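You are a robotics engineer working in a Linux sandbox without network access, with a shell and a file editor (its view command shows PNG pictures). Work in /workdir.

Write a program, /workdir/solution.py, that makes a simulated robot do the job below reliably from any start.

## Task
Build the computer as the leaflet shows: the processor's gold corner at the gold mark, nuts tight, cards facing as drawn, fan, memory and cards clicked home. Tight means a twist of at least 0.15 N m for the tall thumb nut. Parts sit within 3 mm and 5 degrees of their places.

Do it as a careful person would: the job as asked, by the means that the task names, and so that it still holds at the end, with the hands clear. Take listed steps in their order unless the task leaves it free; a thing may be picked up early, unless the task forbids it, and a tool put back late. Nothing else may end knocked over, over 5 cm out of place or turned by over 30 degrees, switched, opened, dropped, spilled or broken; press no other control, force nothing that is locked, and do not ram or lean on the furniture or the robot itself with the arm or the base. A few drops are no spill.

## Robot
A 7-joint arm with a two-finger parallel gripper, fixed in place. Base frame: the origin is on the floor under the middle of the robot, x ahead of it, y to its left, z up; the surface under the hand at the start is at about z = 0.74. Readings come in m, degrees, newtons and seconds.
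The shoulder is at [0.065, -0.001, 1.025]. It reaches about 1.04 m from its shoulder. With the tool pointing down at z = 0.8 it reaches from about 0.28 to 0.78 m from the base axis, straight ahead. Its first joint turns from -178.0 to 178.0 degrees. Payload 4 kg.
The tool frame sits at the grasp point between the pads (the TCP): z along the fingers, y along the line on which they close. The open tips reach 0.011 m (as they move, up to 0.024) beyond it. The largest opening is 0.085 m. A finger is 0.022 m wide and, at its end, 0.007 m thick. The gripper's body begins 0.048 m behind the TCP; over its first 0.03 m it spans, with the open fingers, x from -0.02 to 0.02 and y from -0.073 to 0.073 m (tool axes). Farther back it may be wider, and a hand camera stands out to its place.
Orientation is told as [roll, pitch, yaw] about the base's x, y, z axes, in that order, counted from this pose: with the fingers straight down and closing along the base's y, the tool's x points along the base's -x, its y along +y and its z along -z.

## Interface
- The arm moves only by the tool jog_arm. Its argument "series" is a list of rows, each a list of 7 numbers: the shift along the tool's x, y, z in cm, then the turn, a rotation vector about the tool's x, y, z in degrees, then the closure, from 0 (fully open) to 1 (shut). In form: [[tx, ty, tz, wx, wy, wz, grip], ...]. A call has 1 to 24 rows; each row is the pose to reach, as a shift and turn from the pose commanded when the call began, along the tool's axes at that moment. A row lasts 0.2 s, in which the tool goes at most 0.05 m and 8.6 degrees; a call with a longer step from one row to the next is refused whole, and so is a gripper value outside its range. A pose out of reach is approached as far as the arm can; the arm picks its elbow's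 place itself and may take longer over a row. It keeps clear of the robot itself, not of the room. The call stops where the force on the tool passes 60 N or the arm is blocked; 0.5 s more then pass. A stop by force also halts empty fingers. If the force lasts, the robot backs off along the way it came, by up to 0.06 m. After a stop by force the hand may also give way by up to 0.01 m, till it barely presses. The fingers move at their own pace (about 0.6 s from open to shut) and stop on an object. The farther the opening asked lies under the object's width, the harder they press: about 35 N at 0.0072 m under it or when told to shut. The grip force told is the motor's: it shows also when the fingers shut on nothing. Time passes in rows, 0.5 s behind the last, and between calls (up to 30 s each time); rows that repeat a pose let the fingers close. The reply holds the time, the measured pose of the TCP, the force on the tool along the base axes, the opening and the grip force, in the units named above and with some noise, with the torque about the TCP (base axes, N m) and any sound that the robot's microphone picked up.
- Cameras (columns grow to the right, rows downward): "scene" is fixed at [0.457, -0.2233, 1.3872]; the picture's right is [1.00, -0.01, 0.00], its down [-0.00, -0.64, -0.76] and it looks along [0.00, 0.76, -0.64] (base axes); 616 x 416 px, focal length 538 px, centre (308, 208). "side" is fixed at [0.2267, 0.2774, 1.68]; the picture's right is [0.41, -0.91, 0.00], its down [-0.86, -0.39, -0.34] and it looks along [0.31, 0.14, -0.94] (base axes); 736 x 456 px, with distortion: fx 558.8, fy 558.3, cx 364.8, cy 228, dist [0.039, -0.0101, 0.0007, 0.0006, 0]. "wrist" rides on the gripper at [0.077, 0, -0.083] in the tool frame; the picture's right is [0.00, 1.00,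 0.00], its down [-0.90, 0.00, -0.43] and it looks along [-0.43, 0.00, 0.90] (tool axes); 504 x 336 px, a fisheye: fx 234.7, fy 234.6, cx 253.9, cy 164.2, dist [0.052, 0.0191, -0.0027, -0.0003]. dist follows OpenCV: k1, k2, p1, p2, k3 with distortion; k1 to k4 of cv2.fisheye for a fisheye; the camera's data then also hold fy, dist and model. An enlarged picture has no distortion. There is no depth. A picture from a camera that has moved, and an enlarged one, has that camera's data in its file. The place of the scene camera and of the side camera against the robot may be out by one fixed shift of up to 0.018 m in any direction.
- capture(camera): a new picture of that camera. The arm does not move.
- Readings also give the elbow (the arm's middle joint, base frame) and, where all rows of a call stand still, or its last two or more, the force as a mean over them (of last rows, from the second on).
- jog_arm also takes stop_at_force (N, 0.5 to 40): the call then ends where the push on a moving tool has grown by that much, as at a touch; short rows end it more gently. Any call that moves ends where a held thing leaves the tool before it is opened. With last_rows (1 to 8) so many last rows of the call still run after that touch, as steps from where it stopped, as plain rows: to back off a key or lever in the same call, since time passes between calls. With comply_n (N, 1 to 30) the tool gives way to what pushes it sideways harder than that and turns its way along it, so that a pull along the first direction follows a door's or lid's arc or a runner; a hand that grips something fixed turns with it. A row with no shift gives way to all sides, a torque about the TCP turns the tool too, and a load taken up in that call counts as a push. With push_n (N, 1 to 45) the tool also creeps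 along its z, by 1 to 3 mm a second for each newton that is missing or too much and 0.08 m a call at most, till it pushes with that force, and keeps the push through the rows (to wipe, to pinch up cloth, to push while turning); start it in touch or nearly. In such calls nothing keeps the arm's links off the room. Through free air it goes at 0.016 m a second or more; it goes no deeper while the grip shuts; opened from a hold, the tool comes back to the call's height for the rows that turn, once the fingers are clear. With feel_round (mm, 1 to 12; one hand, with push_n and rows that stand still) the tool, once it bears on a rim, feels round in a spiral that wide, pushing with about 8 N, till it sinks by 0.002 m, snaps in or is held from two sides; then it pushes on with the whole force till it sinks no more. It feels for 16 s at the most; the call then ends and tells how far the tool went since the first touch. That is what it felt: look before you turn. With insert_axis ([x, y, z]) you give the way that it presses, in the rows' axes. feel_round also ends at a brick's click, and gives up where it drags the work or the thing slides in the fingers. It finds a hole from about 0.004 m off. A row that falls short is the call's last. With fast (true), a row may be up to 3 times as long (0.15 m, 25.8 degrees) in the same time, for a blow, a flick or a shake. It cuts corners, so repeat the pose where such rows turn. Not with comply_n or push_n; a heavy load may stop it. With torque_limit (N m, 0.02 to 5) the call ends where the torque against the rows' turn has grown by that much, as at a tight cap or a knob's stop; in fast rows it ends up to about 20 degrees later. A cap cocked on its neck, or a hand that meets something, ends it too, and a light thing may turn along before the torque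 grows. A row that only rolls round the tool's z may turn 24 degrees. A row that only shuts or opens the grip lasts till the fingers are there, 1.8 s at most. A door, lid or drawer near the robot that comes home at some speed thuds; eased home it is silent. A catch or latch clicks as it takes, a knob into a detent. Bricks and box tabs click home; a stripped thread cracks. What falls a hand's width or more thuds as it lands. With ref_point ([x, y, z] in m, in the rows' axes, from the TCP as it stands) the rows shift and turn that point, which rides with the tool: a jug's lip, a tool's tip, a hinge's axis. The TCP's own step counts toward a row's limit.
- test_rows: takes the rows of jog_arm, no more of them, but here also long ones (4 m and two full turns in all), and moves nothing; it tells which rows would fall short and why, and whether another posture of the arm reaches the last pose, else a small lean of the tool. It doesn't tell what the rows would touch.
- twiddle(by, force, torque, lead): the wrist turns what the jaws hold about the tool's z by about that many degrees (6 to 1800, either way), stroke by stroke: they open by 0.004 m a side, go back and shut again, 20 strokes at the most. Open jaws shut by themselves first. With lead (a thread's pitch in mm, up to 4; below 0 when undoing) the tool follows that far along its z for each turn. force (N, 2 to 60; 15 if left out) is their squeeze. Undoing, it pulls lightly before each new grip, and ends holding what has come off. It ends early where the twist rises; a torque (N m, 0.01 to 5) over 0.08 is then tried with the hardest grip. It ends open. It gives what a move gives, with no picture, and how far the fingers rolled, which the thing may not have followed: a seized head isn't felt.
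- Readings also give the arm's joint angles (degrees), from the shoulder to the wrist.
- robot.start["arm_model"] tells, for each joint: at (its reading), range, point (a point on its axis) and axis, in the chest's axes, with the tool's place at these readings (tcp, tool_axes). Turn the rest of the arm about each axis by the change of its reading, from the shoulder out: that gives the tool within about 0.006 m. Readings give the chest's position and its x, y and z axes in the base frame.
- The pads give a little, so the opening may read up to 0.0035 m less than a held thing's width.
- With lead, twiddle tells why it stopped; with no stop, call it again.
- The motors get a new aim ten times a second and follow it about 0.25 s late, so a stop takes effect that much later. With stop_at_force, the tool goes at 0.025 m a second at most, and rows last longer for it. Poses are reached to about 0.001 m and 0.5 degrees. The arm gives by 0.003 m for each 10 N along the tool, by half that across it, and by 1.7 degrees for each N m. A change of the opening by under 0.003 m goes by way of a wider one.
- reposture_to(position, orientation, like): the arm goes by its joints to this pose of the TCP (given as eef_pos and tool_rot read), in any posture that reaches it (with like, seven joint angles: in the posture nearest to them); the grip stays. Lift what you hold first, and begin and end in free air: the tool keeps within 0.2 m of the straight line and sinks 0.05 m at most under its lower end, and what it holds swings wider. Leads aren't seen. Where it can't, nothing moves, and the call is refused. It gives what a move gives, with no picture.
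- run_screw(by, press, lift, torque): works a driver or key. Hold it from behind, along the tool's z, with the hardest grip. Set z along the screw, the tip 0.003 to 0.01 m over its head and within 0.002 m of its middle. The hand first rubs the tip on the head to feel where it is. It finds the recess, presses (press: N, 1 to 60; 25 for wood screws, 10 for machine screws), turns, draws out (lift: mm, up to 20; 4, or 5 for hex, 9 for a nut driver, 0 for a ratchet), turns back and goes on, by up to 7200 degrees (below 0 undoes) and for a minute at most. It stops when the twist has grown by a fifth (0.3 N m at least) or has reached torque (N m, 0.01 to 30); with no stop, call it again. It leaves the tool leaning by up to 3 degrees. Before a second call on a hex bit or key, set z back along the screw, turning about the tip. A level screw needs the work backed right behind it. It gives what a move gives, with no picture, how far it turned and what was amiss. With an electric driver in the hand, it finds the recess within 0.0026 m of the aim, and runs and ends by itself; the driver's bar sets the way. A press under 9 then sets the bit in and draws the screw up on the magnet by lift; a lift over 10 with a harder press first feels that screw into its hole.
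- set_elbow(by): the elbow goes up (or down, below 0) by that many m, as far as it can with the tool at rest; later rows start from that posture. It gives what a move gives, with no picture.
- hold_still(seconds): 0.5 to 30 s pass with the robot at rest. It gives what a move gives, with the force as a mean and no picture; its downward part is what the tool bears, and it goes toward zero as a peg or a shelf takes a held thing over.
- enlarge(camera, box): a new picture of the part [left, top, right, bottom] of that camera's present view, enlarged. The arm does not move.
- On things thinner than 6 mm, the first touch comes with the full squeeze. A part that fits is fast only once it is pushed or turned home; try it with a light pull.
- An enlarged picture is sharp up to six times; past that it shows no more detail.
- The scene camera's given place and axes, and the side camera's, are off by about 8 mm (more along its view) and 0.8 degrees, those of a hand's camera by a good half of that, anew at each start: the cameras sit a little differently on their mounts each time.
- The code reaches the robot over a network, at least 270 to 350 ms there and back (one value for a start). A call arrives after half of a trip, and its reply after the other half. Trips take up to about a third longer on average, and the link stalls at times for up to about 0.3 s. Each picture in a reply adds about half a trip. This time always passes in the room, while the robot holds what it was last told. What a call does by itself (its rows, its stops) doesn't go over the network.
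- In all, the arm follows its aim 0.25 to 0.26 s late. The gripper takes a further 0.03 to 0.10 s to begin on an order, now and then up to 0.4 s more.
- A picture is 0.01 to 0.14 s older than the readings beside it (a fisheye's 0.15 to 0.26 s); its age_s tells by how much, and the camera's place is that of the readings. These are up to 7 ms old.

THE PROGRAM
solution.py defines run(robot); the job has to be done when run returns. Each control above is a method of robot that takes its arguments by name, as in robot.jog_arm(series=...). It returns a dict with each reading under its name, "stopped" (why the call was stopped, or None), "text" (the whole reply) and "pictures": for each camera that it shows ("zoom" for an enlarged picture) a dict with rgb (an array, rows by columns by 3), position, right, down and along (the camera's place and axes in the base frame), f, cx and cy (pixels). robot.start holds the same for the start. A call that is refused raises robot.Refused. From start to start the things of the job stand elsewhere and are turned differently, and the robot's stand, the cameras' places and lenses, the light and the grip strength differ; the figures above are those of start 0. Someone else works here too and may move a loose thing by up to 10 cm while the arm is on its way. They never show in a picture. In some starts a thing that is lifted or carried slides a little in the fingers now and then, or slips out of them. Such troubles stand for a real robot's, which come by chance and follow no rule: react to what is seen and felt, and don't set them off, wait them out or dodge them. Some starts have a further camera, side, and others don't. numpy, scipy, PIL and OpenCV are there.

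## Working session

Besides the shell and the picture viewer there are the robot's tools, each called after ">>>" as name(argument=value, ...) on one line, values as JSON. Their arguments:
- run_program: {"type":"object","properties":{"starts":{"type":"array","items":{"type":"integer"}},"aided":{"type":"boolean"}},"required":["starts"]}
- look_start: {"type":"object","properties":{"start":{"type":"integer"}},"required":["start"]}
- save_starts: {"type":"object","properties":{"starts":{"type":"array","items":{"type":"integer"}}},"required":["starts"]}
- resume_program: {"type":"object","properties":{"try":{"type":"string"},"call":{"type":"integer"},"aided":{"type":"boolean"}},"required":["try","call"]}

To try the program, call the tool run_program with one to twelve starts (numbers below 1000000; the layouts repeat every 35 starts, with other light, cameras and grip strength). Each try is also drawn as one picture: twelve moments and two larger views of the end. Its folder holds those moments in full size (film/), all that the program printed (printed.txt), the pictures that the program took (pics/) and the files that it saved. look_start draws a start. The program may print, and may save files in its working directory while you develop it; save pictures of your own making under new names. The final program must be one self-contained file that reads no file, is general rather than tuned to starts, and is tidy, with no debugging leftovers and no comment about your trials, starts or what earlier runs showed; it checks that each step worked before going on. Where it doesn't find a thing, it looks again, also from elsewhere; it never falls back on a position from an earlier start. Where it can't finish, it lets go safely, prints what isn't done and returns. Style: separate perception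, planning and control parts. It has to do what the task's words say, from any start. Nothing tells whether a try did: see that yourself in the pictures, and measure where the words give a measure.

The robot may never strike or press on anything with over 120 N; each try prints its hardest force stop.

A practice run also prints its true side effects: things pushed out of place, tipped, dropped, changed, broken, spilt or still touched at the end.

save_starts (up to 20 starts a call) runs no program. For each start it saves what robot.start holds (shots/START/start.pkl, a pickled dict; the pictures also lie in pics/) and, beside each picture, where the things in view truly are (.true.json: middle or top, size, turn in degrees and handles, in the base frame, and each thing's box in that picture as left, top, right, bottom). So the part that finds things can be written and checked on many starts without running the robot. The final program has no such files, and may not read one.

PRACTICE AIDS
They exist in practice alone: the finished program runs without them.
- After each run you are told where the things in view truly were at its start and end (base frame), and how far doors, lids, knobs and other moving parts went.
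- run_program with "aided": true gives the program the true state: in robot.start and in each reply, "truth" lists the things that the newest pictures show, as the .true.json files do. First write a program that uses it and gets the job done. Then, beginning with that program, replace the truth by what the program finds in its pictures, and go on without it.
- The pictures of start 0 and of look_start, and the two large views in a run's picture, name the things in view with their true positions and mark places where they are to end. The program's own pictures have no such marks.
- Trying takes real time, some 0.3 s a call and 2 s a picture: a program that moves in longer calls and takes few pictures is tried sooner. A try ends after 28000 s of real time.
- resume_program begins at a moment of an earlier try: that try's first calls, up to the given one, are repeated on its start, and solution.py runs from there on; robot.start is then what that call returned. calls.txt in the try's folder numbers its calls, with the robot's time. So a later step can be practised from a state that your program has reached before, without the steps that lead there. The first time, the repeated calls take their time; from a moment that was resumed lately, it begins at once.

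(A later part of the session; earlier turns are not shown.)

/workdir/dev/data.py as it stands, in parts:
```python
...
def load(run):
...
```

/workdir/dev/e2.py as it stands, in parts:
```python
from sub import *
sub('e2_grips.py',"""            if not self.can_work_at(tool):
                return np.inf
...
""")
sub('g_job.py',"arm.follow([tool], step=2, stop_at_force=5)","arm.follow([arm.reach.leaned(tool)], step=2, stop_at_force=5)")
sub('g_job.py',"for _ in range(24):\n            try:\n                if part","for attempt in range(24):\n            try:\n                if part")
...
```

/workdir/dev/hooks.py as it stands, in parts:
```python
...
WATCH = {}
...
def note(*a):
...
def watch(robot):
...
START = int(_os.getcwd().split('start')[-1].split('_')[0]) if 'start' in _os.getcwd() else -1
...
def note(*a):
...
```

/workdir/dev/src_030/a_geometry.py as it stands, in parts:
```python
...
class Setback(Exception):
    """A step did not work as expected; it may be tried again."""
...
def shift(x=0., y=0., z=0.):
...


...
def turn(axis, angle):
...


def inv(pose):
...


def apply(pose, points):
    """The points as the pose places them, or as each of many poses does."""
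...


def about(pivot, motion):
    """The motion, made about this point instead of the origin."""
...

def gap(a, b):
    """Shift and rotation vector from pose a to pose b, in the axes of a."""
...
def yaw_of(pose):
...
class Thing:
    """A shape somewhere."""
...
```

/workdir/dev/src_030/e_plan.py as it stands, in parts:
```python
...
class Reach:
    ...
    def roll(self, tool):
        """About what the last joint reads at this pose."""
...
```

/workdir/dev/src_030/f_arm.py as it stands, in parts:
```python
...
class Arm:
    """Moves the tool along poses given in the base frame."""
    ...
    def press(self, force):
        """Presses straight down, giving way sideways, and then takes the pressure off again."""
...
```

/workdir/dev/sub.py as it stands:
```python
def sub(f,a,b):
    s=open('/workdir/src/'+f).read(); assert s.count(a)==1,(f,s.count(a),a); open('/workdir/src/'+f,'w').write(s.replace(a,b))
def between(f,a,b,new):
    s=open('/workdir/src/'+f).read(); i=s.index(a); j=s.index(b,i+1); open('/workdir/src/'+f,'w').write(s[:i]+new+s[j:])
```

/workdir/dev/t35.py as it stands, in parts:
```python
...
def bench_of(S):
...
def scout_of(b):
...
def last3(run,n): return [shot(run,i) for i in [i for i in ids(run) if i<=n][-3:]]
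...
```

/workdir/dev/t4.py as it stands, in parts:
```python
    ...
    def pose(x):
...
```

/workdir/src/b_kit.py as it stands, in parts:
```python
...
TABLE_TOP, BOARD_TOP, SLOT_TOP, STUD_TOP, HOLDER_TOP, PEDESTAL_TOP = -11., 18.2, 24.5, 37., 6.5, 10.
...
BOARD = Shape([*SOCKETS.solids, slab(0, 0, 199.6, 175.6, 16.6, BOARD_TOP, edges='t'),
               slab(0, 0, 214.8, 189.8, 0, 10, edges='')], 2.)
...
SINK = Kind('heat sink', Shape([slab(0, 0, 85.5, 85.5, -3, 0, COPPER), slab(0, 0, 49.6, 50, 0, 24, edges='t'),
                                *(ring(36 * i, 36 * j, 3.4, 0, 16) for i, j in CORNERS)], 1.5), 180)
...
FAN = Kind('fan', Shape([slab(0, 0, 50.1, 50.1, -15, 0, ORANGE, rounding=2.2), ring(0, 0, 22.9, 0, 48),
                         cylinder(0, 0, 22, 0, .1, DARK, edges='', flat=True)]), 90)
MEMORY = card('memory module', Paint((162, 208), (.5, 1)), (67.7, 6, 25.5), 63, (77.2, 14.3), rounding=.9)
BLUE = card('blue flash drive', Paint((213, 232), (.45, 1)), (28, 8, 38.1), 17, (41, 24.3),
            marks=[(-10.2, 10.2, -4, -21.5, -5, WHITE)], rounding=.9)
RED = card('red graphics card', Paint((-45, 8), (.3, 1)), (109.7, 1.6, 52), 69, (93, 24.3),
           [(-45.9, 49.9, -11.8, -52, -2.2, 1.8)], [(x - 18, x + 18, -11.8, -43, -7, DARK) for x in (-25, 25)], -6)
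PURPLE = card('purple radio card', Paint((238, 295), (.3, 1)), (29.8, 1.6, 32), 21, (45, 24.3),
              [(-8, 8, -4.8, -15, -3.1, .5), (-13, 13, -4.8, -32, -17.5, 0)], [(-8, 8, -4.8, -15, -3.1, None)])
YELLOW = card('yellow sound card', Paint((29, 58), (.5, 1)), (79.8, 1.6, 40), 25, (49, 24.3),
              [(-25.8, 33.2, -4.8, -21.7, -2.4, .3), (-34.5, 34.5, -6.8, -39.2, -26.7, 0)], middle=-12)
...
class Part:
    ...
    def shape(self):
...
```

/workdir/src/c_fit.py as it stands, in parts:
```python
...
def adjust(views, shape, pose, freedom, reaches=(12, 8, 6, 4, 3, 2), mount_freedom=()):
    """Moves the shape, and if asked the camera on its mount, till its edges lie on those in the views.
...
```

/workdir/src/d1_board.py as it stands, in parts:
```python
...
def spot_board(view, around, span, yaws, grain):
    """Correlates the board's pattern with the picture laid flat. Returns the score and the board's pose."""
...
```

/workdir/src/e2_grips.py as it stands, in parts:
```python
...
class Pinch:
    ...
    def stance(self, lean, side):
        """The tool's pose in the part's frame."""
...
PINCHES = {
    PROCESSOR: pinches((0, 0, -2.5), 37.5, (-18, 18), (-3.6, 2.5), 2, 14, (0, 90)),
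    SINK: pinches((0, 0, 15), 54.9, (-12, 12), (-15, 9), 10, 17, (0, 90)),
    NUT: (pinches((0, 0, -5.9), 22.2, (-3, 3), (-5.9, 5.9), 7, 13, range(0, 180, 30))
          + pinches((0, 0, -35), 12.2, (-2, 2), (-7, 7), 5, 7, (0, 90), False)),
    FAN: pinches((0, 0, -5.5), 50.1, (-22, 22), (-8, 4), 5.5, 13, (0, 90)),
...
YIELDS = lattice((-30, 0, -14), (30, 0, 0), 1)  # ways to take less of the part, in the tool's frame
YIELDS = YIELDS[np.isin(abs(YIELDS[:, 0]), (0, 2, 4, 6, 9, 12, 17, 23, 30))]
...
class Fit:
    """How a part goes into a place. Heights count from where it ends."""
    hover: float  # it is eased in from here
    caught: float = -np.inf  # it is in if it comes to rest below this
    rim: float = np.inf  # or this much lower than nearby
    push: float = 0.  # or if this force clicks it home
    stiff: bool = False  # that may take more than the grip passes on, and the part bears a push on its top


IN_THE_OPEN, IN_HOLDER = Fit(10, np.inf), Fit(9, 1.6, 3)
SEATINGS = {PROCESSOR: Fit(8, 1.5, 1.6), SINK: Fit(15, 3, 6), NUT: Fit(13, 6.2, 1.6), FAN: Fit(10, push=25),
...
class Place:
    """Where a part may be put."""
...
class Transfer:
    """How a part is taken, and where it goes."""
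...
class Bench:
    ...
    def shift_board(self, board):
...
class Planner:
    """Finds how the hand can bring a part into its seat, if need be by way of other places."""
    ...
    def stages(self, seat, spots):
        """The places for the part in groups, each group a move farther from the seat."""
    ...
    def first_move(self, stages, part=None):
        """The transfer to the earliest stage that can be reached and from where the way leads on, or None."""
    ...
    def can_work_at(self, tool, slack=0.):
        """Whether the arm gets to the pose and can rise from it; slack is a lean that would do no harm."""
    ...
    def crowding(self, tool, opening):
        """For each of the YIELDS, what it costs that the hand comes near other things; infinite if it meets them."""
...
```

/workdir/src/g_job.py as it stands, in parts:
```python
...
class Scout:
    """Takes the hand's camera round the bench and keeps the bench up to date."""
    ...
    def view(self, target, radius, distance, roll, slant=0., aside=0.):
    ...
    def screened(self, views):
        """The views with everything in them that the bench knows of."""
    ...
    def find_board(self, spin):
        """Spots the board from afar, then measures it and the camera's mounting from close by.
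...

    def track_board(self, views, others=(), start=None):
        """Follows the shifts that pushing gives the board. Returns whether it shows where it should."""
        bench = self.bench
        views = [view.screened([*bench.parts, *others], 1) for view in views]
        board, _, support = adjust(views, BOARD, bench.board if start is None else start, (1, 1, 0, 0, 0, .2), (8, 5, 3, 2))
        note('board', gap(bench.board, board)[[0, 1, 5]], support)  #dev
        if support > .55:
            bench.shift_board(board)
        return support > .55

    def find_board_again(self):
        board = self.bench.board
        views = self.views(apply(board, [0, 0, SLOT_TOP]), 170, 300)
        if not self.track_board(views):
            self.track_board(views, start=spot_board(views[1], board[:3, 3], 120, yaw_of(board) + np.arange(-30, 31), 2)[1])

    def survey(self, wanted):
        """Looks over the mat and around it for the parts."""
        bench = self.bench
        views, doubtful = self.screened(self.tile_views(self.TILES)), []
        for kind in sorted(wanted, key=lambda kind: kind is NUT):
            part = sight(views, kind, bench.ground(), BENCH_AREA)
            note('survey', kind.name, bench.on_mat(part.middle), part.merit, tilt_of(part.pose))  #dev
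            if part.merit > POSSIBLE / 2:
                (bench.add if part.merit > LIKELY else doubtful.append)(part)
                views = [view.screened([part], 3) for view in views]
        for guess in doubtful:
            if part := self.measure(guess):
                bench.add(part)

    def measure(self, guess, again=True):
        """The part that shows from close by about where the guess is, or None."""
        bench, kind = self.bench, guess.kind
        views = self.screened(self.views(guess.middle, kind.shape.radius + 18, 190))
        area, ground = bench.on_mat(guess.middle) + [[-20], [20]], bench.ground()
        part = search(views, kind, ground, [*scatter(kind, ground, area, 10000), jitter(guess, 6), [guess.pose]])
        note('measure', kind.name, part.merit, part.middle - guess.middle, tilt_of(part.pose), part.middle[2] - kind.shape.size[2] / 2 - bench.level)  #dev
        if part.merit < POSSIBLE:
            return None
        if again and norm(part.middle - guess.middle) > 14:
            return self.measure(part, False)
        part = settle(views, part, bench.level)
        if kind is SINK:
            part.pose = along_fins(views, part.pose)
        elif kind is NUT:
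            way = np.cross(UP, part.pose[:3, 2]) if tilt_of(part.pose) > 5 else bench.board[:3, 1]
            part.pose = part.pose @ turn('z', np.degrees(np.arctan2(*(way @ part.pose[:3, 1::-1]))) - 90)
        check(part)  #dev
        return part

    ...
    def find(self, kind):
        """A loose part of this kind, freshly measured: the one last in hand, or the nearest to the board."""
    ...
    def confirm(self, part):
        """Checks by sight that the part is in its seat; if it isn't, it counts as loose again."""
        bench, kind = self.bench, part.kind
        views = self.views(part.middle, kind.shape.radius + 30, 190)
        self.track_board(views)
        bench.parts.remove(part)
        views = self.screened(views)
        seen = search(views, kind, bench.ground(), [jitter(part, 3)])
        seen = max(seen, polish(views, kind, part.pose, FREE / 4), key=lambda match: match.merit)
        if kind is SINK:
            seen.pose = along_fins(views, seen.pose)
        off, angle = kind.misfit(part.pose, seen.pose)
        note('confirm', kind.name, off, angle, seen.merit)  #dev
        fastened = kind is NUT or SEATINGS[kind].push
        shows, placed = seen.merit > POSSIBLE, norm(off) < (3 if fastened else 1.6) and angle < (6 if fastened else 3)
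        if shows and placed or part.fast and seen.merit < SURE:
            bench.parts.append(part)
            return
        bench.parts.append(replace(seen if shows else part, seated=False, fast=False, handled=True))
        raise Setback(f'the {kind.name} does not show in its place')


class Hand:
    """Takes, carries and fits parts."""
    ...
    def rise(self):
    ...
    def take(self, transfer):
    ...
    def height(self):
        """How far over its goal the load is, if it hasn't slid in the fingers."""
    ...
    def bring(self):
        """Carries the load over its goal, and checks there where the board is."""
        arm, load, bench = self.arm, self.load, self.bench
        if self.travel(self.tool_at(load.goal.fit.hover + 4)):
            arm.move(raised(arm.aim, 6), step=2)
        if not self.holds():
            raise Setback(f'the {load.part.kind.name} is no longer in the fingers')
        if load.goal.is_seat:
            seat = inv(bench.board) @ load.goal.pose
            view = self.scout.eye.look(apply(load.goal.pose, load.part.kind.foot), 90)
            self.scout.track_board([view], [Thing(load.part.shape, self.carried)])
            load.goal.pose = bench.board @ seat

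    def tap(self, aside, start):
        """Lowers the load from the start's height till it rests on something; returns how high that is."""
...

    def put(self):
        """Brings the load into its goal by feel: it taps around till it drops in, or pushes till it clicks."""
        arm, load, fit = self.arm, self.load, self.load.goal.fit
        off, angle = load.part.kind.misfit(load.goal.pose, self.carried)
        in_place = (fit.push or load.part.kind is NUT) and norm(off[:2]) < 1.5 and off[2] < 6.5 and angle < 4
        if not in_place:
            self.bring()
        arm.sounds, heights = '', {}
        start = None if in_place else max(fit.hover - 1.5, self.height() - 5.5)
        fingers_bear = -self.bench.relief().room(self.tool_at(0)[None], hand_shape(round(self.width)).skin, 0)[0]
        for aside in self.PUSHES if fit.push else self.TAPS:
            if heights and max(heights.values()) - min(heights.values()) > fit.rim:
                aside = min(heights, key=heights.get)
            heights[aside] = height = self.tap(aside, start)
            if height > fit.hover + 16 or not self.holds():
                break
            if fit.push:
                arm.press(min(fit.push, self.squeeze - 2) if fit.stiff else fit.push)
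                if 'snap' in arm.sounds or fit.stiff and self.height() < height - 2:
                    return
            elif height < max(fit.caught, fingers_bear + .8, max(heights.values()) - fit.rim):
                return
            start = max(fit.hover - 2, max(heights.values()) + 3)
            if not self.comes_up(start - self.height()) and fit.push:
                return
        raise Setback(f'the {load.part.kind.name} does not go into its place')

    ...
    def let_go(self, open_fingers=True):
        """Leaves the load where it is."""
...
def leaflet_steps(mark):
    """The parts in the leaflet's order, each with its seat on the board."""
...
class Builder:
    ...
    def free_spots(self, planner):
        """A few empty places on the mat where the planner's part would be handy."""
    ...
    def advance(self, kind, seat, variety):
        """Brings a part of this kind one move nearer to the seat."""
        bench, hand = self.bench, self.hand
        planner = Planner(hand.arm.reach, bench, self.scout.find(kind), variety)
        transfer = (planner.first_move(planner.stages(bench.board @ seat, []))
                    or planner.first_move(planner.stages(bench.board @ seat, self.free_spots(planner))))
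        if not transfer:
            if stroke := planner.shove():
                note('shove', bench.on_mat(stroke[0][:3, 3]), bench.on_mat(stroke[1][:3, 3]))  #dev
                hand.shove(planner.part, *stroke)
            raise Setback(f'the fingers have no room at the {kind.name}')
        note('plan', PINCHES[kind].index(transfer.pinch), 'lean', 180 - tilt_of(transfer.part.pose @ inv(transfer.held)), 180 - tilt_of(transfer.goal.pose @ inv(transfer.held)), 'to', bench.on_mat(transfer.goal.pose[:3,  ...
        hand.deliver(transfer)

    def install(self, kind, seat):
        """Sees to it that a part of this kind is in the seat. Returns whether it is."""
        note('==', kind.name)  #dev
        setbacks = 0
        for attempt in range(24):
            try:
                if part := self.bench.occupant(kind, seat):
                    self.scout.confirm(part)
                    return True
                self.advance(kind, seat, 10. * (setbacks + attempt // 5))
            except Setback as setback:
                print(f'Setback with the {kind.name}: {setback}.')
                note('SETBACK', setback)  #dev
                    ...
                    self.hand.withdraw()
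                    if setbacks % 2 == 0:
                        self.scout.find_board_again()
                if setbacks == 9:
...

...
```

```bash
cd /workdir/dev; cp -r ../src src_031; cat > e3.py <<'E'
from sub import *
between('g_job.py',"    def track_board(","    def survey(",'''    def track_board(self, views, others=(), starts=()):
        """Follows the shifts that pushing gives the board. Returns the share of its edges that show where they should."""
        bench = self.bench
        views = [view.screened([*bench.parts, *others], 1) for view in views]
        board, _, support = max((adjust(views, BOARD, start, (1, 1, 0, 0, 0, .2), (8, 5, 3, 2))
                                 for start in (bench.board, *starts)), key=lambda fit: fit[2])
        note('board', gap(bench.board, board)[[0, 1, 5]], support)  #dev
        if support > .55:
            bench.shift_board(board)
        return support

    def find_board_again(self):
        board = self.bench.board
        views = self.views(apply(board, [0, 0, SLOT_TOP]), 170, 300)
        if self.track_board(views) < .85:
            spotted = [spot_board(view, board[:3, 3], 120, yaw_of(board) + np.arange(-30, 31), 2)[1] for view in views]
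            self.track_board(views, starts=spotted)
            self.track_board(views)

''')
sub('g_job.py',"""        self.track_board(views)
        bench.parts.remove(part)""","""        if self.track_board(views) < .75:
            self.find_board_again()
        bench.parts.remove(part)""")
sub('g_job.py',"""            self.scout.track_board([view], [Thing(load.part.shape, self.carried)])
""","""            if self.scout.track_board([view], [Thing(load.part.shape, self.carried)]) < .55:
                raise Setback('the board does not show where it was')
""")
sub('g_job.py',"""                    if setbacks % 2 == 0:
                        self.scout.find_board_again()""","""                    self.scout.find_board_again()""")
sub('g_job.py',"""            bench.parts.append(part)
            return
        bench.parts.append(replace(seen""","""            if kind is SINK:
                part.pose = shift(*(seen.pose - part.pose)[:2, 3]) @ part.pose
            bench.parts.append(part)
            return
        bench.parts.append(replace(seen""")
sub('g_job.py',"""        transfer = (planner.first_move(planner.stages(bench.board @ seat, []))
                    or planner.first_move(planner.stages(bench.board @ seat, self.free_spots(planner))))
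""","""        target = bench.board @ seat
        for sink in (part for part in bench.parts if kind is FAN and part.kind is SINK and part.seated):
            target[:2, 3] = sink.pose[:2, 3]
        transfer = (planner.first_move(planner.stages(target, []))
                    or planner.first_move(planner.stages(target, self.free_spots(planner))))
""")
sub('e2_grips.py',"""    push: float = 0.  # or if""","""    funnel: float = -np.inf  # below this, a light push may guide it in
    push: float = 0.  # or if""")
sub('e2_grips.py',"Fit(9, 1.6, 3)","Fit(9, 1.6, 3, 4.5)")
sub('g_job.py',"""                return
            start = max(fit.hover - 2,""","""                return
            elif height < fit.funnel:
                arm.press(8)
                note('guided', gap(load.goal.pose, self.carried))  #dev
                if self.height() < min(fit.caught + .5, height - 1):
                    return
            start = max(fit.hover - 2,""")
E
python e3.py; cat > t60.py <<'E'
from t35 import *
for n in (360,398,478,620):
    vs=last3('031_start186',n); b=bench_of(vs[0].S); s=scout_of(b); s.views=lambda *a:vs; t0=time.time()
    s.find_board_again(); print(n,b.board[:3,3],yaw_of(b.board),time.time()-t0)
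E
python t60.py
cat > ../exp/skew.py <<'E'

LIMIT = 900
def run(robot):
    robot = watch(robot); arm = Arm(robot); scout = Scout(robot, arm); WATCH.update(scout=scout, arm=arm)
    steps = leaflet_steps(scout.find_board(0)); scout.TILES = scout.TILES[:2]
    scout.survey([MEMORY] * 4 + [RED, BLUE, YELLOW, PURPLE]); hand = Hand(arm, scout); WATCH.update(hand=hand); bench = scout.bench
    for kind, yaw, pitch in {0: [(MEMORY, 2.2, 0), (MEMORY, -3, 0), (MEMORY, 1.5, 4)], 1: [(MEMORY, -2.2, 0), (MEMORY, 4, 0), (MEMORY, 0, -6)]}[START % 2]:
        try:
            part = scout.find(kind); pl = Planner(arm.reach, bench, part)
            pinch = PINCHES[kind][1]
            best = min(((pinch.stance(l, s)) for l in (-35, 35) for s in (0, 180)), key=lambda st: (not pl.can_work_at(part.pose @ st), pl.crowding(part.pose @ st, pinch.opening).min(), abs(arm.reach.roll(part.pose @ st))))
            y = YIELDS[(pl.crowding(part.pose @ best, pinch.opening) + abs(YIELDS[:, 0]) - YIELDS[:, 2]).argmin()]
            tr = Transfer(part, pinch, inv(best @ shift(*y)), Place(part.pose.copy(), IN_HOLDER))
            hand.take(tr); note('SKEW', yaw, pitch, y)
            tr.held = tr.held @ about(kind.shape.middle, turn('z', yaw) @ turn('x', pitch))
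            hand.put(); hand.let_go(); hand.rise(); bench.parts[-1].pose = tr.goal.pose
        except Setback as s:
            note('SETBACK', s); hand.let_go(); hand.rise()
    scout.find(MEMORY)
E
cd ..; python build.py dev exp/skew.py
```

```text
board [0.7 2.2 0.3] 0.608085808580858
board [ 2.5  3.7 -2.9] 0.9946480032935364
board [-0. -0. -0.] 0.9962732919254659
360 [526.7 302.4 751.3] -47.807563342825176 1.723905324935913
board [ 0.1  1.  -0.7] 0.6467189434585225
board [ 2.2  2.6 -2.2] 0.9966887417218543
board [ 0. -0.  0.] 0.9979261717129821
398 [526.5 302.4 751.3] -47.73853998167768 1.9527077674865723
board [ 0.8  0.9 -0.4] 0.6333195535345184
board [ 2.5  2.4 -2.2] 0.9938118811881188
board [-0. -0. -0.] 0.9958523434259643
478 [528.6 302.3 751.3] -48.677374929388876 1.9862194061279297
board [ 0.6  0.8 -0.6] 0.6422324031653478
board [ 2.2  2.1 -1.9] 0.9954601733388362
board [-0. -0. -0.] 0.9962748344370861
620 [529.2 302.4 751.3] -48.99867758256664 1.9400629997253418
1912 lines
```

>>> run_program(starts=[182,193], aided=true)

```text
start 182: the program crashed; ended at 314 s after 141 calls; force stops 0; side effects: none; picture: runs/032_start182/film.png
truly, at the start (base frame, m): main board middle [0.441, 0.503, 0.769], turned -44.0 degrees; processor middle [0.283, 0.447, 0.764], turned -40.0 degrees; heat sink middle [0.203, 0.545, 0.766], turned -47.0 degrees; tall thumb nut middle [0.214, 0.666, 0.772], turned 121.0 degrees; tall thumb nut middle [0.252, 0.623, 0.772], turned 33.0 degrees; tall thumb nut middle [0.293, 0.724, 0.772], turned -84.0 degrees; tall thumb nut middle [0.376, 0.691, 0.772], turned 64.0 degrees; orange fan middle [0.345, 0.383, 0.758], turned -39.0 degrees; memory module middle [0.59, 0.45, 0.767], turned -44.0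 degrees; memory module middle [0.617, 0.424, 0.767], turned -44.0 degrees; memory module middle [0.644, 0.398, 0.767], turned -44.0 degrees; memory module middle [0.67, 0.373, 0.767], turned -44.0 degrees; red graphics card middle [0.562, 0.347, 0.78], turned -44.0 degrees; blue flash drive middle [0.495, 0.243, 0.773], turned -44.0 degrees; yellow sound card middle [0.514, 0.31, 0.774], turned -44.0 degrees; purple radio card middle [0.432, 0.3, 0.77], turned -44.0 degrees
truly, at the end (base frame, m): main board middle [0.441, 0.503, 0.769], turned -44.0 degrees; processor middle [0.283, 0.448, 0.764], turned -40.0 degrees; heat sink middle [0.203, 0.545, 0.766], turned -47.0 degrees; tall thumb nut middle [0.214, 0.666, 0.772], turned 121.0 degrees; tall thumb nut middle [0.252, 0.623, 0.772], turned 33.0 degrees; tall thumb nut middle [0.293, 0.724, 0.772], turned -84.0 degrees; tall thumb nut middle [0.376, 0.691, 0.772], turned 64.0 degrees; orange fan middle [0.345, 0.383, 0.758], turned -39.0 degrees; memory module middle [0.581, 0.461, 0.758], turned 136.0 degrees; memory module middle [0.617, 0.424, 0.767], turned -44.0 degrees; memory module middle [0.644, 0.398, 0.767], turned -44.0 degrees; memory module middle [0.67, 0.373, 0.767], turned -44.0 degrees; red graphics card middle [0.562, 0.347, 0.78], turned -44.0 degrees; blue flash drive middle [0.495, 0.243, 0.773], turned -44.0 degrees; yellow sound card middle [0.514, 0.31, 0.774], turned -44.0 degrees; purple radio card middle [0.432, 0.3, 0.77], turned -44.0 degrees
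Traceback (most recent call last):
  File "solution.py", line 1907, in run
    hand.take(tr); note('SKEW', yaw, pitch, y)
    ~~~~~~~~~^^^^
  File "solution.py", line 1575, in take
    raise Setback(f'the fingers met something beside the {part.kind.name}')
<run_path>.Setback: the fingers met something beside the memory module

During handling of the above exception, another exception occurred:

Traceback (most recent call last):
  File "solution.py", line 1911, in run
    note('SETBACK', s); hand.let_go(); hand.rise()
                        ~~~~~~~~~~~^^
  File "solution.py", line 1703, in let_go
    self.bench.parts.append(replace(load.part, pose=self.carried, merit=load.part.merit * self.holds()))
                                    ^^^^^^^^^
AttributeError: 'NoneType' object has no attribute 'part'

start 193: the program ran to its end; ended at 379 s after 165 calls; force stops 0; side effects: none; picture: runs/032_start193/film.png
truly, at the start (base frame, m): main board middle [0.343, 0.407, 0.769], turned -45.0 degrees; processor middle [0.184, 0.354, 0.764], turned -41.0 degrees; heat sink middle [0.044, 0.56, 0.762], turned 33.0 degrees; tall thumb nut middle [0.145, 0.541, 0.772], turned -45.0 degrees; tall thumb nut middle [0.215, 0.489, 0.772], turned 92.0 degrees; tall thumb nut middle [0.239, 0.622, 0.772], turned -17.0 degrees; tall thumb nut middle [0.273, 0.591, 0.772], turned -135.0 degrees; orange fan middle [0.245, 0.288, 0.758], turned -40.0 degrees; memory module middle [0.491, 0.35, 0.767], turned -45.0 degrees; memory module middle [0.517, 0.324, 0.767], turned -45.0 degrees; memory module middle [0.544, 0.298, 0.767], turned -45.0 degrees; memory module middle [0.57, 0.272, 0.767], turned -45.0 degrees; red graphics card middle [0.461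, 0.248, 0.78], turned -45.0 degrees; blue flash drive middle [0.392, 0.145, 0.773], turned -45.0 degrees; yellow sound card middle [0.413, 0.212, 0.774], turned -45.0 degrees; purple radio card middle [0.331, 0.204, 0.77], turned -45.0 degrees
truly, at the end (base frame, m): main board middle [0.343, 0.407, 0.769], turned -45.0 degrees; processor middle [0.184, 0.354, 0.764], turned -41.0 degrees; heat sink middle [0.044, 0.56, 0.762], turned 33.0 degrees; tall thumb nut middle [0.145, 0.541, 0.772], turned -45.0 degrees; tall thumb nut middle [0.215, 0.489, 0.772], turned 92.0 degrees; tall thumb nut middle [0.239, 0.622, 0.772], turned -17.0 degrees; tall thumb nut middle [0.273, 0.591, 0.772], turned -135.0 degrees; orange fan middle [0.245, 0.288, 0.758], turned -40.0 degrees; memory module middle [0.505, 0.338, 0.759], turned -45.0 degrees; memory module middle [0.518, 0.324, 0.767], turned -45.0 degrees; memory module middle [0.544, 0.298, 0.767], turned -45.0 degrees; memory module middle [0.57, 0.272, 0.767], turned -45.0 degrees; red graphics card middle [0.461, 0.248, 0.78], turned -45.0 degrees; blue flash drive middle [0.392, 0.145, 0.773], turned -45.0 degrees; yellow sound card middle [0.413, 0.212, 0.774], turned -45.0 degrees; purple radio card middle [0.331, 0.204, 0.77], turned -45.0 degrees
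```

```bash
cd /workdir; for s in 182 193; do grep -v "survey\|ease" runs/032_start$s/log.txt | cut -c1-140 | head -60; done
```

```text
[17 29s] calibrated [440.7 503.4 751.3  -0.    0.  -43.9] [-1.3 -1.2 -5.4  0.2 -0.3  0.3] 0.97
[17 29s] gains [ 97.9 100.  102.5]
[35 88s] measure memory module 0.72 [ 0.2 -0.   0.1] 0.23 1.64
[35 88s]   true off [ 0.4 -0.4  1. ] tilt 0.00 0
[38 96s] hover [ 0. -0.  0.] 1.00 0.75
[40 102s] grip [-0.1 -0.2 -0.4  0.1 -0.1  0.2] [-0.3 -0.1 -0.8 -0.  -0.1 -0.1] 67.80 40.70 [-0.1  0.1 -0. ]
[40 102s] SKEW 2.20 0 [ 0.  0. -3.]
[46 116s] tap [0 0] [ 0.7  0.1  4.   0.1 -0.   0.1] [0.1 0.1 0.7]
[47 120s] pressed [-1.2 -1.7  7.2]
[51 126s] guided [ 0.2  0.4  3.1 -0.3  0.1  1.1]
[54 132s] tap [1.4 0. ] [ 1.2  0.4  3.9 -0.2  0.1 -0.1] [-0.1 -0.2  0.9]
[55 136s] pressed [-1.7 -1.3  7.2]
[59 142s] guided [ 0.9  0.1  3.7 -0.  -0.1  0.3]
[62 148s] tap [0.7 1.2] [ 0.7  2.2  4.8 -0.   0.   0.2] [0.6 0.8 1.5]
[65 154s] tap [-0.7  1.2] [-1.5  0.4  4.3 -0.1  0.1 -0.2] [ 0.2 -0.2  0.1]
[66 158s] pressed [-0.6 -1.3  7.1]
[70 164s] guided [-0.4  0.7  3.  -0.5  0.5  1.1]
[73 170s] tap [-1.4  0. ] [-1.5  0.2  4.2  0.2 -0.  -0.1] [-0.9  0.2  1. ]
[74 175s] pressed [-1.3 -0.6  7.2]
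[78 180s] guided [-0.8  0.4  3.4 -0.4  0.1  0.8]
[81 187s] tap [-0.7 -1.2] [-0.1 -1.5  5.1 -0.   0.   0.1] [ 0.7 -0.6  1.3]
[84 192s] tap [ 0.7 -1.2] [ 1.1 -1.   4.8 -0.   0.   0.1] [-0.2 -0.2  1.2]
[87 198s] tap [2.7 0. ] [ 2.8  0.2  4.9 -0.   0.   0.1] [0.  0.1 0.5]
[90 205s] tap [1.1 2.5] [0.6 2.4 4.9 0.  0.1 0.1] [0.3 1.1 0.8]
[93 211s] tap [-1.8  2. ] [-1.9  2.4  4.9  0.1 -0.2 -0.3] [0.2 0.  0.2]
[96 218s] tap [-2.6 -0.8] [-2.2 -0.8  4.9 -0.   0.   0.1] [-0.1 -0.2 -0.1]
[99 224s] tap [-0.4 -2.7] [-0.1 -2.3  4.9 -0.   0.   0.1] [ 0.4 -0.2 -0.6]
[102 230s] tap [ 2.3 -1.5] [ 2.2 -1.6  4.7 -0.   0.   0.1] [ 0.  -1.   0.7]
[105 237s] tap [2.3 1.5] [ 2.9  1.1  4.9 -0.   0.  -0.3] [ 0.4 -0.9  0.3]
[108 243s] tap [-0.4  2.7] [-0.9  3.1  4.9 -0.   0.   0.2] [ 0.1 -0.7  0.6]
[111 250s] tap [-2.6  0.8] [-1.9  0.2  4.3 -0.   0.   0.2] [0.  0.3 1.8]
[112 254s] pressed [0.7 0.4 7.3]
[115 258s] guided [-0.7  0.7  3.2 -0.3  1.2  0.6]
[118 265s] tap [-1.8 -2. ] [-2.  -1.3  4.9  0.1 -0.   0.1] [-1.2  0.2  0.8]
[121 271s] tap [ 1.1 -2.5] [ 1.4 -2.4  4.8 -0.1  0.  -0. ] [-0.3 -0.4 -0.1]
[122 273s] SETBACK the memory module does not go into its place
[131 289s] measure memory module 0.62 [-11.5  11.5 -17. ] 104.12 -7.61
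[137 301s] measure memory module 0.60 [-0.1  0.1 -0.5] 104.05 -8.08
[137 301s]   true off [-0.2 -0.4  0.5] tilt 104.05 105
[140 311s] hover [-0.3  0.  -0.5] 0.87 0.14
[141 314s] SETBACK the fingers met something beside the memory module
[16 26s] calibrated [343.  406.4 751.   -0.    0.  -45. ] [-3.  -3.3 -4.2  0.4  0.1 -0.3] 0.97
[16 26s] gains [102.2 100.   97.7]
[34 85s] measure memory module 0.75 [-0.1 -0.1 -0. ] 0.45 1.46
[34 85s]   true off [ 0.4 -0.1  0.8] tilt 0.00 0
[38 98s] hover [0.1 0.7 0. ] 0.94 0.55
[40 105s] grip [-0.5  0.1  0.4  0.3 -0.  -0. ] [-1.3 -0.4 -0.5 -0.1 -0.1  0.1] 67.80 33.30 [-0.2 -0.2  1.9]
[40 105s] SKEW -2.20 0 [ 0.  0. -1.]
[46 119s] tap [0 0] [-0.3 -0.2  3.9  0.1  0.  -0.2] [-0.3  0.2  0.3]
[47 123s] pressed [-1.4 -0.2  7.5]
[50 128s] guided [ 0.3 -0.3  3.3  0.2  0.7 -1.1]
[53 134s] tap [1.4 0. ] [ 1.7 -0.1  3.9 -0.  -0.  -0.1] [-0.3  0.3  0.6]
[54 138s] pressed [-1.2 -0.3  7.5]
[57 143s] guided [ 1.2 -0.2  4.5  0.6  0.  -0.3]
[60 148s] tap [0.7 1.2] [ 1.4  0.9  4.7 -0.3 -0.  -0.3] [-1.  -0.6  0.1]
[63 154s] tap [-0.7  1.2] [-0.8  1.   4.8  0.4 -0.1  0.2] [-0.5  0.6  1.1]
[66 160s] tap [-1.4  0. ] [-1.4  0.9  4.8 -0.3 -0.  -0.2] [ 0.  -1.6  0.7]
[69 166s] tap [-0.7 -1.2] [-0.7 -1.8  4.6  0.1  0.2  0.3] [-0.7  0.9  1. ]
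[72 172s] tap [ 0.7 -1.2] [ 0.5 -0.8  4.9 -0.1 -0.3 -0.2] [-0.4  0.1  0.6]
[75 178s] tap [2.7 0. ] [2.3 0.1 4.3 0.1 0.2 0.2] [-0.2 -0.9  0.2]
[76 183s] pressed [-1.1 -1.   7.5]
[78 186s] guided [ 1.8 -0.2  4.   0.2  0.  -0.2]
[81 192s] tap [1.1 2.5] [ 0.3  2.5  5.   0.2  0.  -0.2] [ 0.9 -0.5  0.9]
[84 198s] tap [-1.8  2. ] [-0.7  2.1  4.7 -0.1 -0.2  0.2] [-0.2 -0.7  0. ]
[87 205s] tap [-2.6 -0.8] [-2.9 -0.5  4.7 -0.1 -0.1  0.2] [-0.2  0.5  0.6]
[90 211s] tap [-0.4 -2.7] [-0.1 -2.5  4.7 -0.1 -0.1 -0.3] [-0.1  0.5  0. ]
[93 218s] tap [ 2.3 -1.5] [ 1.9 -1.8  4.6  0.4  0.2  0.1] [ 0.1 -0.3  0.4]
[96 224s] tap [2.3 1.5] [ 2.8  1.6  4.8 -0.1 -0.1  0.2] [0.3 0.  1.3]
[99 231s] tap [-0.4  2.7] [-0.7  2.1  5.  -0.2  0.2 -0.3] [0.6 0.4 0.8]
[102 237s] tap [-2.6  0.8] [-2.1  0.6  4.8  0.  -0.1  0.2] [-0.8 -0.2 -0.4]
[105 243s] tap [-1.8 -2. ] [-1.8 -2.6  4.7  0.  -0.1  0.2] [0.4 0.3 0.9]
[108 250s] tap [ 1.1 -2.5] [ 0.7 -1.6  4.7 -0.  -0.   0.1] [0.4 0.  1.3]
[109 251s] SETBACK the memory module does not go into its place
[118 268s] measure memory module 0.56 [ 11.8 -11.  -16.4] 87.72 -7.41
[124 281s] measure memory module 0.47 [ 0.3  0.  -0.1] 86.51 -7.51
[124 281s]   true off [ 0.1  0.2 -0.3] tilt 86.51 85
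[127 289s] hover [0. 0. 0.] 0.00 0.00
[129 295s] grip [-0.   0.1  0.2 -0.1 -0.1 -0.1] [-0.4  0.7 -0.1 -0.1 -0.1 -0.1] 68.10 33.90 [-0.6 -0.4  0.4]
[129 295s] SKEW 4 0 [ -9.   0. -14.]
[135 310s] tap [0 0] [ 0.4 -2.5  0.1  0.   0.2 -0.1] [-0.7  0.3  0.6]
[144 327s] measure memory module 0.46 [-0.4 -0.3 -0.1] 86.51 -7.64
[144 327s]   true off [-0.3 -0.2 -0.4] tilt 86.51 85
[148 341s] hover [0. 0. 0.] 0.00 0.00
[150 347s] grip [-0.2  0.4  0.1 -0.2  0.1  0. ] [-0.4  0.2 -0.2 -0.1  0.1  0. ] 67.70 33.70 [ 0.2 -0.1 -0.1]
[150 347s] SKEW 0 -6 [-12.   0. -13.]
[156 362s] tap [0 0] [-0.2 -1.  -0.3 -0.2  0.1  0.2] [-0.2  0.3  0.5]
[165 379s] measure memory module 0.50 [-0.2  0.1  0.1] 86.04 -7.53
[165 379s]   true off [-0.5 -0.1 -0.3] tilt 86.04 85
```

```bash
cd /workdir/dev; cat > e4.py <<'E'
from sub import *
between('g_job.py',"            elif height < fit.funnel:","            start = max(fit.hover - 2,",'''            elif height < fit.funnel and self.guide():
                return
''')
sub('g_job.py',"    def put(self):",'''    def guide(self):
        """Pushes the load lightly into the funnel that it rests in; returns whether it went in.

        A card that is askew turns part of the way under the push, which tells how to turn it further.
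        """
        goal = self.load.goal
        for _ in range(3):
            self.arm.press(12)
            off = self.carried @ inv(goal.pose)
            note('guided', gap(goal.pose, self.carried))  #dev
            if self.height() < goal.fit.caught + .5:
                return True
            if abs(yaw_of(off)) < .25:
                break
            aside = (apply(off, middle := apply(goal.pose, self.load.part.shape.middle)) - middle)[:2]
            goal.pose = shift(*aside) @ about(middle, turn('z', yaw_of(off) + .7 * np.sign(yaw_of(off)))) @ goal.pose
            if self.tap((0, 0), goal.fit.hover - 2) < goal.fit.caught:
                return True
        return False

    def put(self):''')
E
python e4.py; cd ..; sed -i 's/note(.SETBACK., s); hand.let_go(); hand.rise()/note("SETBACK", s); hand.withdraw()/' exp/skew.py
sed -i 's/{0: \[(MEMORY, 2.2, 0), (MEMORY, -3, 0), (MEMORY, 1.5, 4)\], 1: \[(MEMORY, -2.2, 0), (MEMORY, 4, 0), (MEMORY, 0, -6)\]}/{0: [(MEMORY, 2.2, 0), (MEMORY, -3, 0), (MEMORY, 1.5, 4)], 1: [(MEMORY, -2.2, 0), (MEMORY, 0, -6), (MEMORY, 4, 0)]}/' exp/skew.py; python build.py dev exp/skew.py
```

```text
1929 lines
```

>>> run_program(starts=[182,193], aided=true)

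```text
start 182: the program ran to its end; ended at 251 s after 108 calls; force stops 0; side effects: none; picture: runs/033_start182/film.png
truly, at the start (base frame, m): main board middle [0.441, 0.503, 0.769], turned -44.0 degrees; processor middle [0.283, 0.447, 0.764], turned -40.0 degrees; heat sink middle [0.203, 0.545, 0.766], turned -47.0 degrees; tall thumb nut middle [0.214, 0.666, 0.772], turned 121.0 degrees; tall thumb nut middle [0.252, 0.623, 0.772], turned 33.0 degrees; tall thumb nut middle [0.293, 0.724, 0.772], turned -84.0 degrees; tall thumb nut middle [0.376, 0.691, 0.772], turned 64.0 degrees; orange fan middle [0.345, 0.383, 0.758], turned -39.0 degrees; memory module middle [0.59, 0.45, 0.767], turned -44.0 degrees; memory module middle [0.617, 0.424, 0.767], turned -44.0 degrees; memory module middle [0.644, 0.398, 0.767], turned -44.0 degrees; memory module middle [0.67, 0.373, 0.767], turned -44.0 degrees; red graphics card middle [0.562, 0.347, 0.78], turned -44.0 degrees; blue flash drive middle [0.495, 0.243, 0.773], turned -44.0 degrees; yellow sound card middle [0.514, 0.31, 0.774], turned -44.0 degrees; purple radio card middle [0.432, 0.3, 0.77], turned -44.0 degrees
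truly, at the end (base frame, m): main board middle [0.441, 0.503, 0.769], turned -44.0 degrees; processor middle [0.283, 0.447, 0.764], turned -40.0 degrees; heat sink middle [0.203, 0.545, 0.766], turned -47.0 degrees; tall thumb nut middle [0.214, 0.666, 0.772], turned 121.0 degrees; tall thumb nut middle [0.252, 0.623, 0.772], turned 33.0 degrees; tall thumb nut middle [0.293, 0.723, 0.772], turned -84.0 degrees; tall thumb nut middle [0.376, 0.691, 0.772], turned 64.0 degrees; orange fan middle [0.345, 0.383, 0.758], turned -39.0 degrees; memory module middle [0.59, 0.45, 0.767], turned -44.0 degrees; memory module middle [0.617, 0.424, 0.767], turned -44.0 degrees; memory module middle [0.644, 0.398, 0.767], turned -44.0 degrees; memory module middle [0.67, 0.373, 0.767], turned -44.0 degrees; red graphics card middle [0.562, 0.347, 0.78], turned -44.0 degrees; blue flash drive middle [0.495, 0.243, 0.773], turned -44.0 degrees; yellow sound card middle [0.514, 0.31, 0.774], turned -44.0 degrees; purple radio card middle [0.432, 0.3, 0.77], turned -44.0 degrees

start 193: the program ran to its end; ended at 540 s after 240 calls; force stops 0; side effects: none; picture: runs/033_start193/film.png
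truly, at the start (base frame, m): main board middle [0.343, 0.407, 0.769], turned -45.0 degrees; processor middle [0.184, 0.354, 0.764], turned -41.0 degrees; heat sink middle [0.044, 0.56, 0.762], turned 33.0 degrees; tall thumb nut middle [0.145, 0.541, 0.772], turned -45.0 degrees; tall thumb nut middle [0.215, 0.489, 0.772], turned 92.0 degrees; tall thumb nut middle [0.239, 0.622, 0.772], turned -17.0 degrees; tall thumb nut middle [0.273, 0.591, 0.772], turned -135.0 degrees; orange fan middle [0.245, 0.288, 0.758], turned -40.0 degrees; memory module middle [0.491, 0.35, 0.767], turned -45.0 degrees; memory module middle [0.517, 0.324, 0.767], turned -45.0 degrees; memory module middle [0.544, 0.298, 0.767], turned -45.0 degrees; memory module middle [0.57, 0.272, 0.767], turned -45.0 degrees; red graphics card middle [0.461, 0.248, 0.78], turned -45.0 degrees; blue flash drive middle [0.392, 0.145, 0.773], turned -45.0 degrees; yellow sound card middle [0.413, 0.212, 0.774], turned -45.0 degrees; purple radio card middle [0.331, 0.204, 0.77], turned -45.0 degrees
truly, at the end (base frame, m): main board middle [0.343, 0.407, 0.769], turned -45.0 degrees; processor middle [0.184, 0.354, 0.764], turned -41.0 degrees; heat sink middle [0.044, 0.56, 0.762], turned 33.0 degrees; tall thumb nut middle [0.145, 0.541, 0.772], turned -45.0 degrees; tall thumb nut middle [0.215, 0.489, 0.772], turned 92.0 degrees; tall thumb nut middle [0.239, 0.622, 0.772], turned -17.0 degrees; tall thumb nut middle [0.273, 0.591, 0.772], turned -135.0 degrees; orange fan middle [0.245, 0.288, 0.758], turned -40.0 degrees; memory module middle [0.5, 0.339, 0.76], turned 109.0 degrees; memory module middle [0.518, 0.324, 0.767], turned -45.0 degrees; memory module middle [0.544, 0.298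, 0.767], turned -45.0 degrees; memory module middle [0.57, 0.272, 0.767], turned -45.0 degrees; red graphics card middle [0.461, 0.248, 0.78], turned -45.0 degrees; blue flash drive middle [0.392, 0.145, 0.773], turned -45.0 degrees; yellow sound card middle [0.413, 0.212, 0.774], turned -45.0 degrees; purple radio card middle [0.331, 0.204, 0.77], turned -45.0 degrees
```

```bash
cd /workdir; for s in 182 193; do grep -v "survey\|ease\|true off\|hover\|pressed" runs/033_start$s/log.txt | cut -c1-110 | head -50; done
```

```text
[17 29s] calibrated [440.8 503.5 751.3  -0.    0.  -43.9] [-1.3 -1.1 -5.4  0.2 -0.3  0.3] 0.98
[17 29s] gains [ 98.  100.  102.5]
[35 88s] measure memory module 0.72 [0.3 0.1 0.3] 0.16 1.79
[40 102s] grip [-0.2 -0.8 -0.   0.3 -0.1 -0. ] [-0.3 -0.5 -0.4  0.2 -0.1 -0. ] 67.80 40.70 [-0.  0. -0.]
[40 102s] SKEW 2.20 0 [ 0.  0. -3.]
[46 115s] tap [0 0] [ 0.1  0.3  4.   0.   0.1 -0. ] [0.8 0.  0.9]
[51 126s] guided [-1.   0.4  0.4 -0.3 -0.6  1.4]
[60 142s] measure memory module 0.71 [-0.4 -0.3  0. ] 0.69 1.52
[66 161s] grip [ 0.8  0.7  0.3 -0.  -0.2 -0.2] [ 0.8  0.6  0.  -0.2  0.3  0.1] 68.00 40.90 [-0.3 -0.4  0.3]
[66 161s] SKEW -3 0 [ 0.  0. -3.]
[72 174s] tap [0 0] [ 0.3 -0.5  4.4 -0.1 -0.1 -0.2] [ 0.3 -0.4  1.1]
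[78 185s] guided [ 0.2 -0.   0.1 -0.5  0.8 -2.4]
[87 202s] measure memory module 0.69 [ 0.1 -0.   0.2] 0.17 1.67
[93 221s] grip [-0.  -0.5  0.1  0.1 -0.3  0.1] [-0.1 -0.1 -0.1 -0.2 -0.3  0.2] 68.00 40.80 [ 1.3  1.5 -0.1]
[93 221s] SKEW 1.50 4 [ 0.  0. -3.]
[99 234s] tap [0 0] [0.2 0.2 4.1 0.2 0.  0.1] [ 0.3 -0.4  0.1]
[108 250s] measure memory module 0.72 [-0.1  0.   0.1] 0.28 1.61
[16 26s] calibrated [343.  406.4 751.   -0.    0.  -45. ] [-2.9 -3.2 -4.2  0.4  0.  -0.3] 0.97
[16 26s] gains [102.2 100.   97.7]
[34 86s] measure memory module 0.75 [-0.1 -0.1 -0.1] 0.52 1.37
[40 105s] grip [-0.7  0.2  0.  -0.  -0.1  0.1] [-0.7  0.2 -0.3 -0.  -0.1  0.1] 68.00 34.00 [-0.2 -0.4  1.6]
[40 105s] SKEW -2.20 0 [0. 0. 0.]
[46 119s] tap [0 0] [ 0.3  0.1  4.7 -0.1 -0.  -0. ] [-0.2  0.1  0.1]
[49 125s] tap [1.4 0. ] [ 1.5  0.   4.5 -0.1 -0.  -0. ] [1.3 0.3 0.8]
[52 132s] guided [ 0.7 -0.1  3.2  0.7 -0.5 -1.3]
[54 136s] tap [0 0] [-0.6  0.3  4.  -0.   0.2  0.5] [-0.6 -0.4  0.2]
[58 145s] guided [-0.8 -0.2  0.1  0.1  0.2  0.2]
[67 162s] measure memory module 0.73 [-0.8 -1.2  0.4] 0.24 1.86
[73 182s] grip [ 0.3 -0.1  0.2 -0.3  0.2  0. ] [ 0.2 -0.1 -0.3 -0.   0.1 -0.1] 68.00 33.90 [ 0.2 -0.1  0.5]
[73 182s] SKEW 0 -6 [0. 0. 0.]
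[79 195s] tap [0 0] [-0.2  0.1  5.3 -0.2  0.1  0. ] [0.3 0.3 1. ]
[82 202s] tap [1.4 0. ] [ 1.1 -0.4  4.7  0.1 -0.3  0. ] [-1.2 -0.4  1.3]
[85 208s] tap [0.7 1.2] [0.8 0.5 5.4 0.3 0.4 0.1] [-0.3  1.1  1.5]
[88 214s] tap [-0.7  1.2] [-0.6  1.2  5.2 -0.2  0.1  0. ] [0.1 0.4 1.1]
[91 220s] tap [-1.4  0. ] [-1.9  0.1  5.2  0.1 -0.3  0. ] [0.6 0.  1.5]
[94 228s] tap [-0.7 -1.2] [-0.5 -1.3  0.4 -0.1  0.  -0.2] [0.  0.1 0.1]
[103 245s] measure memory module 0.75 [0.1 0.5 0.1] 0.68 1.60
[109 265s] grip [-0.2  0.2 -0.4  0.2 -0.1  0.1] [-0.2  0.1 -0.6  0.2 -0.1  0.1] 68.00 33.90 [0.  0.3 0.4]
[109 265s] SKEW 4 0 [0. 0. 0.]
[115 278s] tap [0 0] [ 0.4  0.2  4.9 -0.1 -0.1 -0.1] [ 0.1 -0.7 -0.3]
[118 284s] tap [1.4 0. ] [ 1.1 -0.7  5.1  0.4  0.2  0.3] [-0.4  0.8  0.5]
[121 290s] tap [0.7 1.2] [ 0.9  1.1  4.8 -0.   0.  -0.1] [0. 0. 1.]
[124 296s] tap [-0.7  1.2] [-0.9  1.7  4.9 -0.1  0.  -0.2] [ 0.2 -0.5  0.9]
[127 302s] tap [-1.4  0. ] [-1.9  0.1  4.8 -0.1 -0.1 -0.1] [0.1 1.  1.1]
[130 308s] tap [-0.7 -1.2] [-0.9 -1.4  4.7 -0.1 -0.1  0.4] [-0.4 -0.4  0. ]
[133 315s] tap [ 0.7 -1.2] [ 0.6 -1.3  4.7 -0.  -0.1 -0.1] [-0.7  0.2  0.2]
[136 321s] tap [2.7 0. ] [ 3.  -0.1  4.9 -0.  -0.1 -0.1] [ 0.4 -0.2  0.5]
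[139 328s] tap [1.1 2.5] [ 0.8  2.7  4.9 -0.   0.   0.4] [-1.   1.1  1. ]
[142 334s] tap [-1.8  2. ] [-1.4  1.7  4.7 -0.   0.  -0.1] [-0.2  0.1  1.1]
[145 340s] tap [-2.6 -0.8] [-3.1 -0.8  4.9 -0.  -0.1 -0.1] [-0.1 -0.4  0.3]
[148 346s] tap [-0.4 -2.7] [-0.2 -2.6  4.9 -0.  -0.1 -0.1] [-0.3  0.6  0.4]
[151 353s] tap [ 2.3 -1.5] [ 2.4 -1.2  4.7 -0.   0.   0.3] [-0.1  0.4  0.4]
[154 359s] tap [2.3 1.5] [ 2.1  1.2  4.8 -0.   0.  -0.1] [ 0.5 -0.1  1.1]
[157 366s] tap [-0.4  2.7] [-0.4  2.4  4.6 -0.   0.  -0.1] [-0.1  0.5  0.2]
[160 372s] tap [-2.6  0.8] [-2.5  0.4  4.7 -0.   0.  -0.1] [0.3 0.3 0.8]
[163 378s] tap [-1.8 -2. ] [-1.8 -1.5  4.8 -0.  -0.1 -0.1] [0.4 1.5 0.2]
[166 385s] tap [ 1.1 -2.5] [ 1.1 -3.   4.9 -0.   0.  -0.2] [0.2 0.1 1.4]
[167 386s] SETBACK the memory module does not go into its place
[173 400s] tap [0 0] [-0.1 -0.1  4.7 -0.   0.  -0.2] [-0.6 -0.6  1. ]
[176 406s] tap [1.4 0. ] [ 1.4  0.   4.8 -0.   0.  -0.1] [-0.8  0.9  1.3]
[179 412s] tap [0.7 1.2] [ 0.4  1.2  4.9 -0.   0.  -0.1] [0.  0.1 1. ]
[182 418s] tap [-0.7  1.2] [-0.9  1.6  4.8  0.   0.1  0.3] [0.1 0.2 1. ]
[185 424s] tap [-1.4  0. ] [-0.9 -0.3  4.8 -0.   0.  -0.1] [ 0.1 -0.2  0.5]
[188 429s] tap [-0.7 -1.2] [-0.8 -1.2  4.7 -0.   0.  -0.1] [-0.1  0.3  0.2]
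[191 436s] tap [ 0.7 -1.2] [ 0.3 -0.7  4.9 -0.   0.  -0.1] [0.2 0.5 0.8]
[194 441s] tap [2.7 0. ] [2.3 0.4 4.9 0.  0.1 0.3] [0.  0.  0.4]
[197 447s] tap [1.1 2.5] [ 1.3  2.1  5.  -0.   0.  -0.1] [0.3 0.  0.8]
```

```bash
cd /workdir; ls runs | tail -4; grep -n "def guide" -A22 src/g_job.py; python build.py; awk 'length>120 {print FILENAME": "FNR": "length}' solution.py; python -m pyflakes solution.py 2>&1 | head; grep -n "note(\|WATCH\|check(\|practice\|choose(" solution.py
```

```text
032_start182
032_start193
033_start182
033_start193
280:    def guide(self):
281-        """Pushes the load lightly into the funnel that it rests in; returns whether it went in.
282-
283-        A card that is askew turns part of the way under the push, which tells how to turn it further.
284-        """
285-        goal = self.load.goal
286-        for _ in range(3):
287-            self.arm.press(12)
288-            off = self.carried @ inv(goal.pose)
289-            note('guided', gap(goal.pose, self.carried))  #dev
290-            if self.height() < goal.fit.caught + .5:
291-                return True
292-            if abs(yaw_of(off)) < .25:
293-                break
294-            aside = (apply(off, middle := apply(goal.pose, self.load.part.shape.middle)) - middle)[:2]
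295-            goal.pose = shift(*aside) @ about(middle, turn('z', yaw_of(off) + .7 * np.sign(yaw_of(off)))) @ goal.pose
296-            if self.tap((0, 0), goal.fit.hover - 2) < goal.fit.caught:
297-                return True
298-        return False
299-
300-    def put(self):
301-        """Brings the load into its goal by feel: it taps around till it drops in, or pushes till it clicks."""
302-        arm, load, fit = self.arm, self.load, self.load.goal.fit
1834 lines
solution.py: 596: 125
solution.py: 597: 125
solution.py: 726: 121
solution.py: 769: 126
solution.py: 886: 124
solution.py: 1031: 122
solution.py: 1040: 121
solution.py: 1142: 124
solution.py: 1239: 121
solution.py: 1398: 122
solution.py: 1544: 127
solution.py: 1556: 139
solution.py: 1578: 135
python3.13: No module named pyflakes
```

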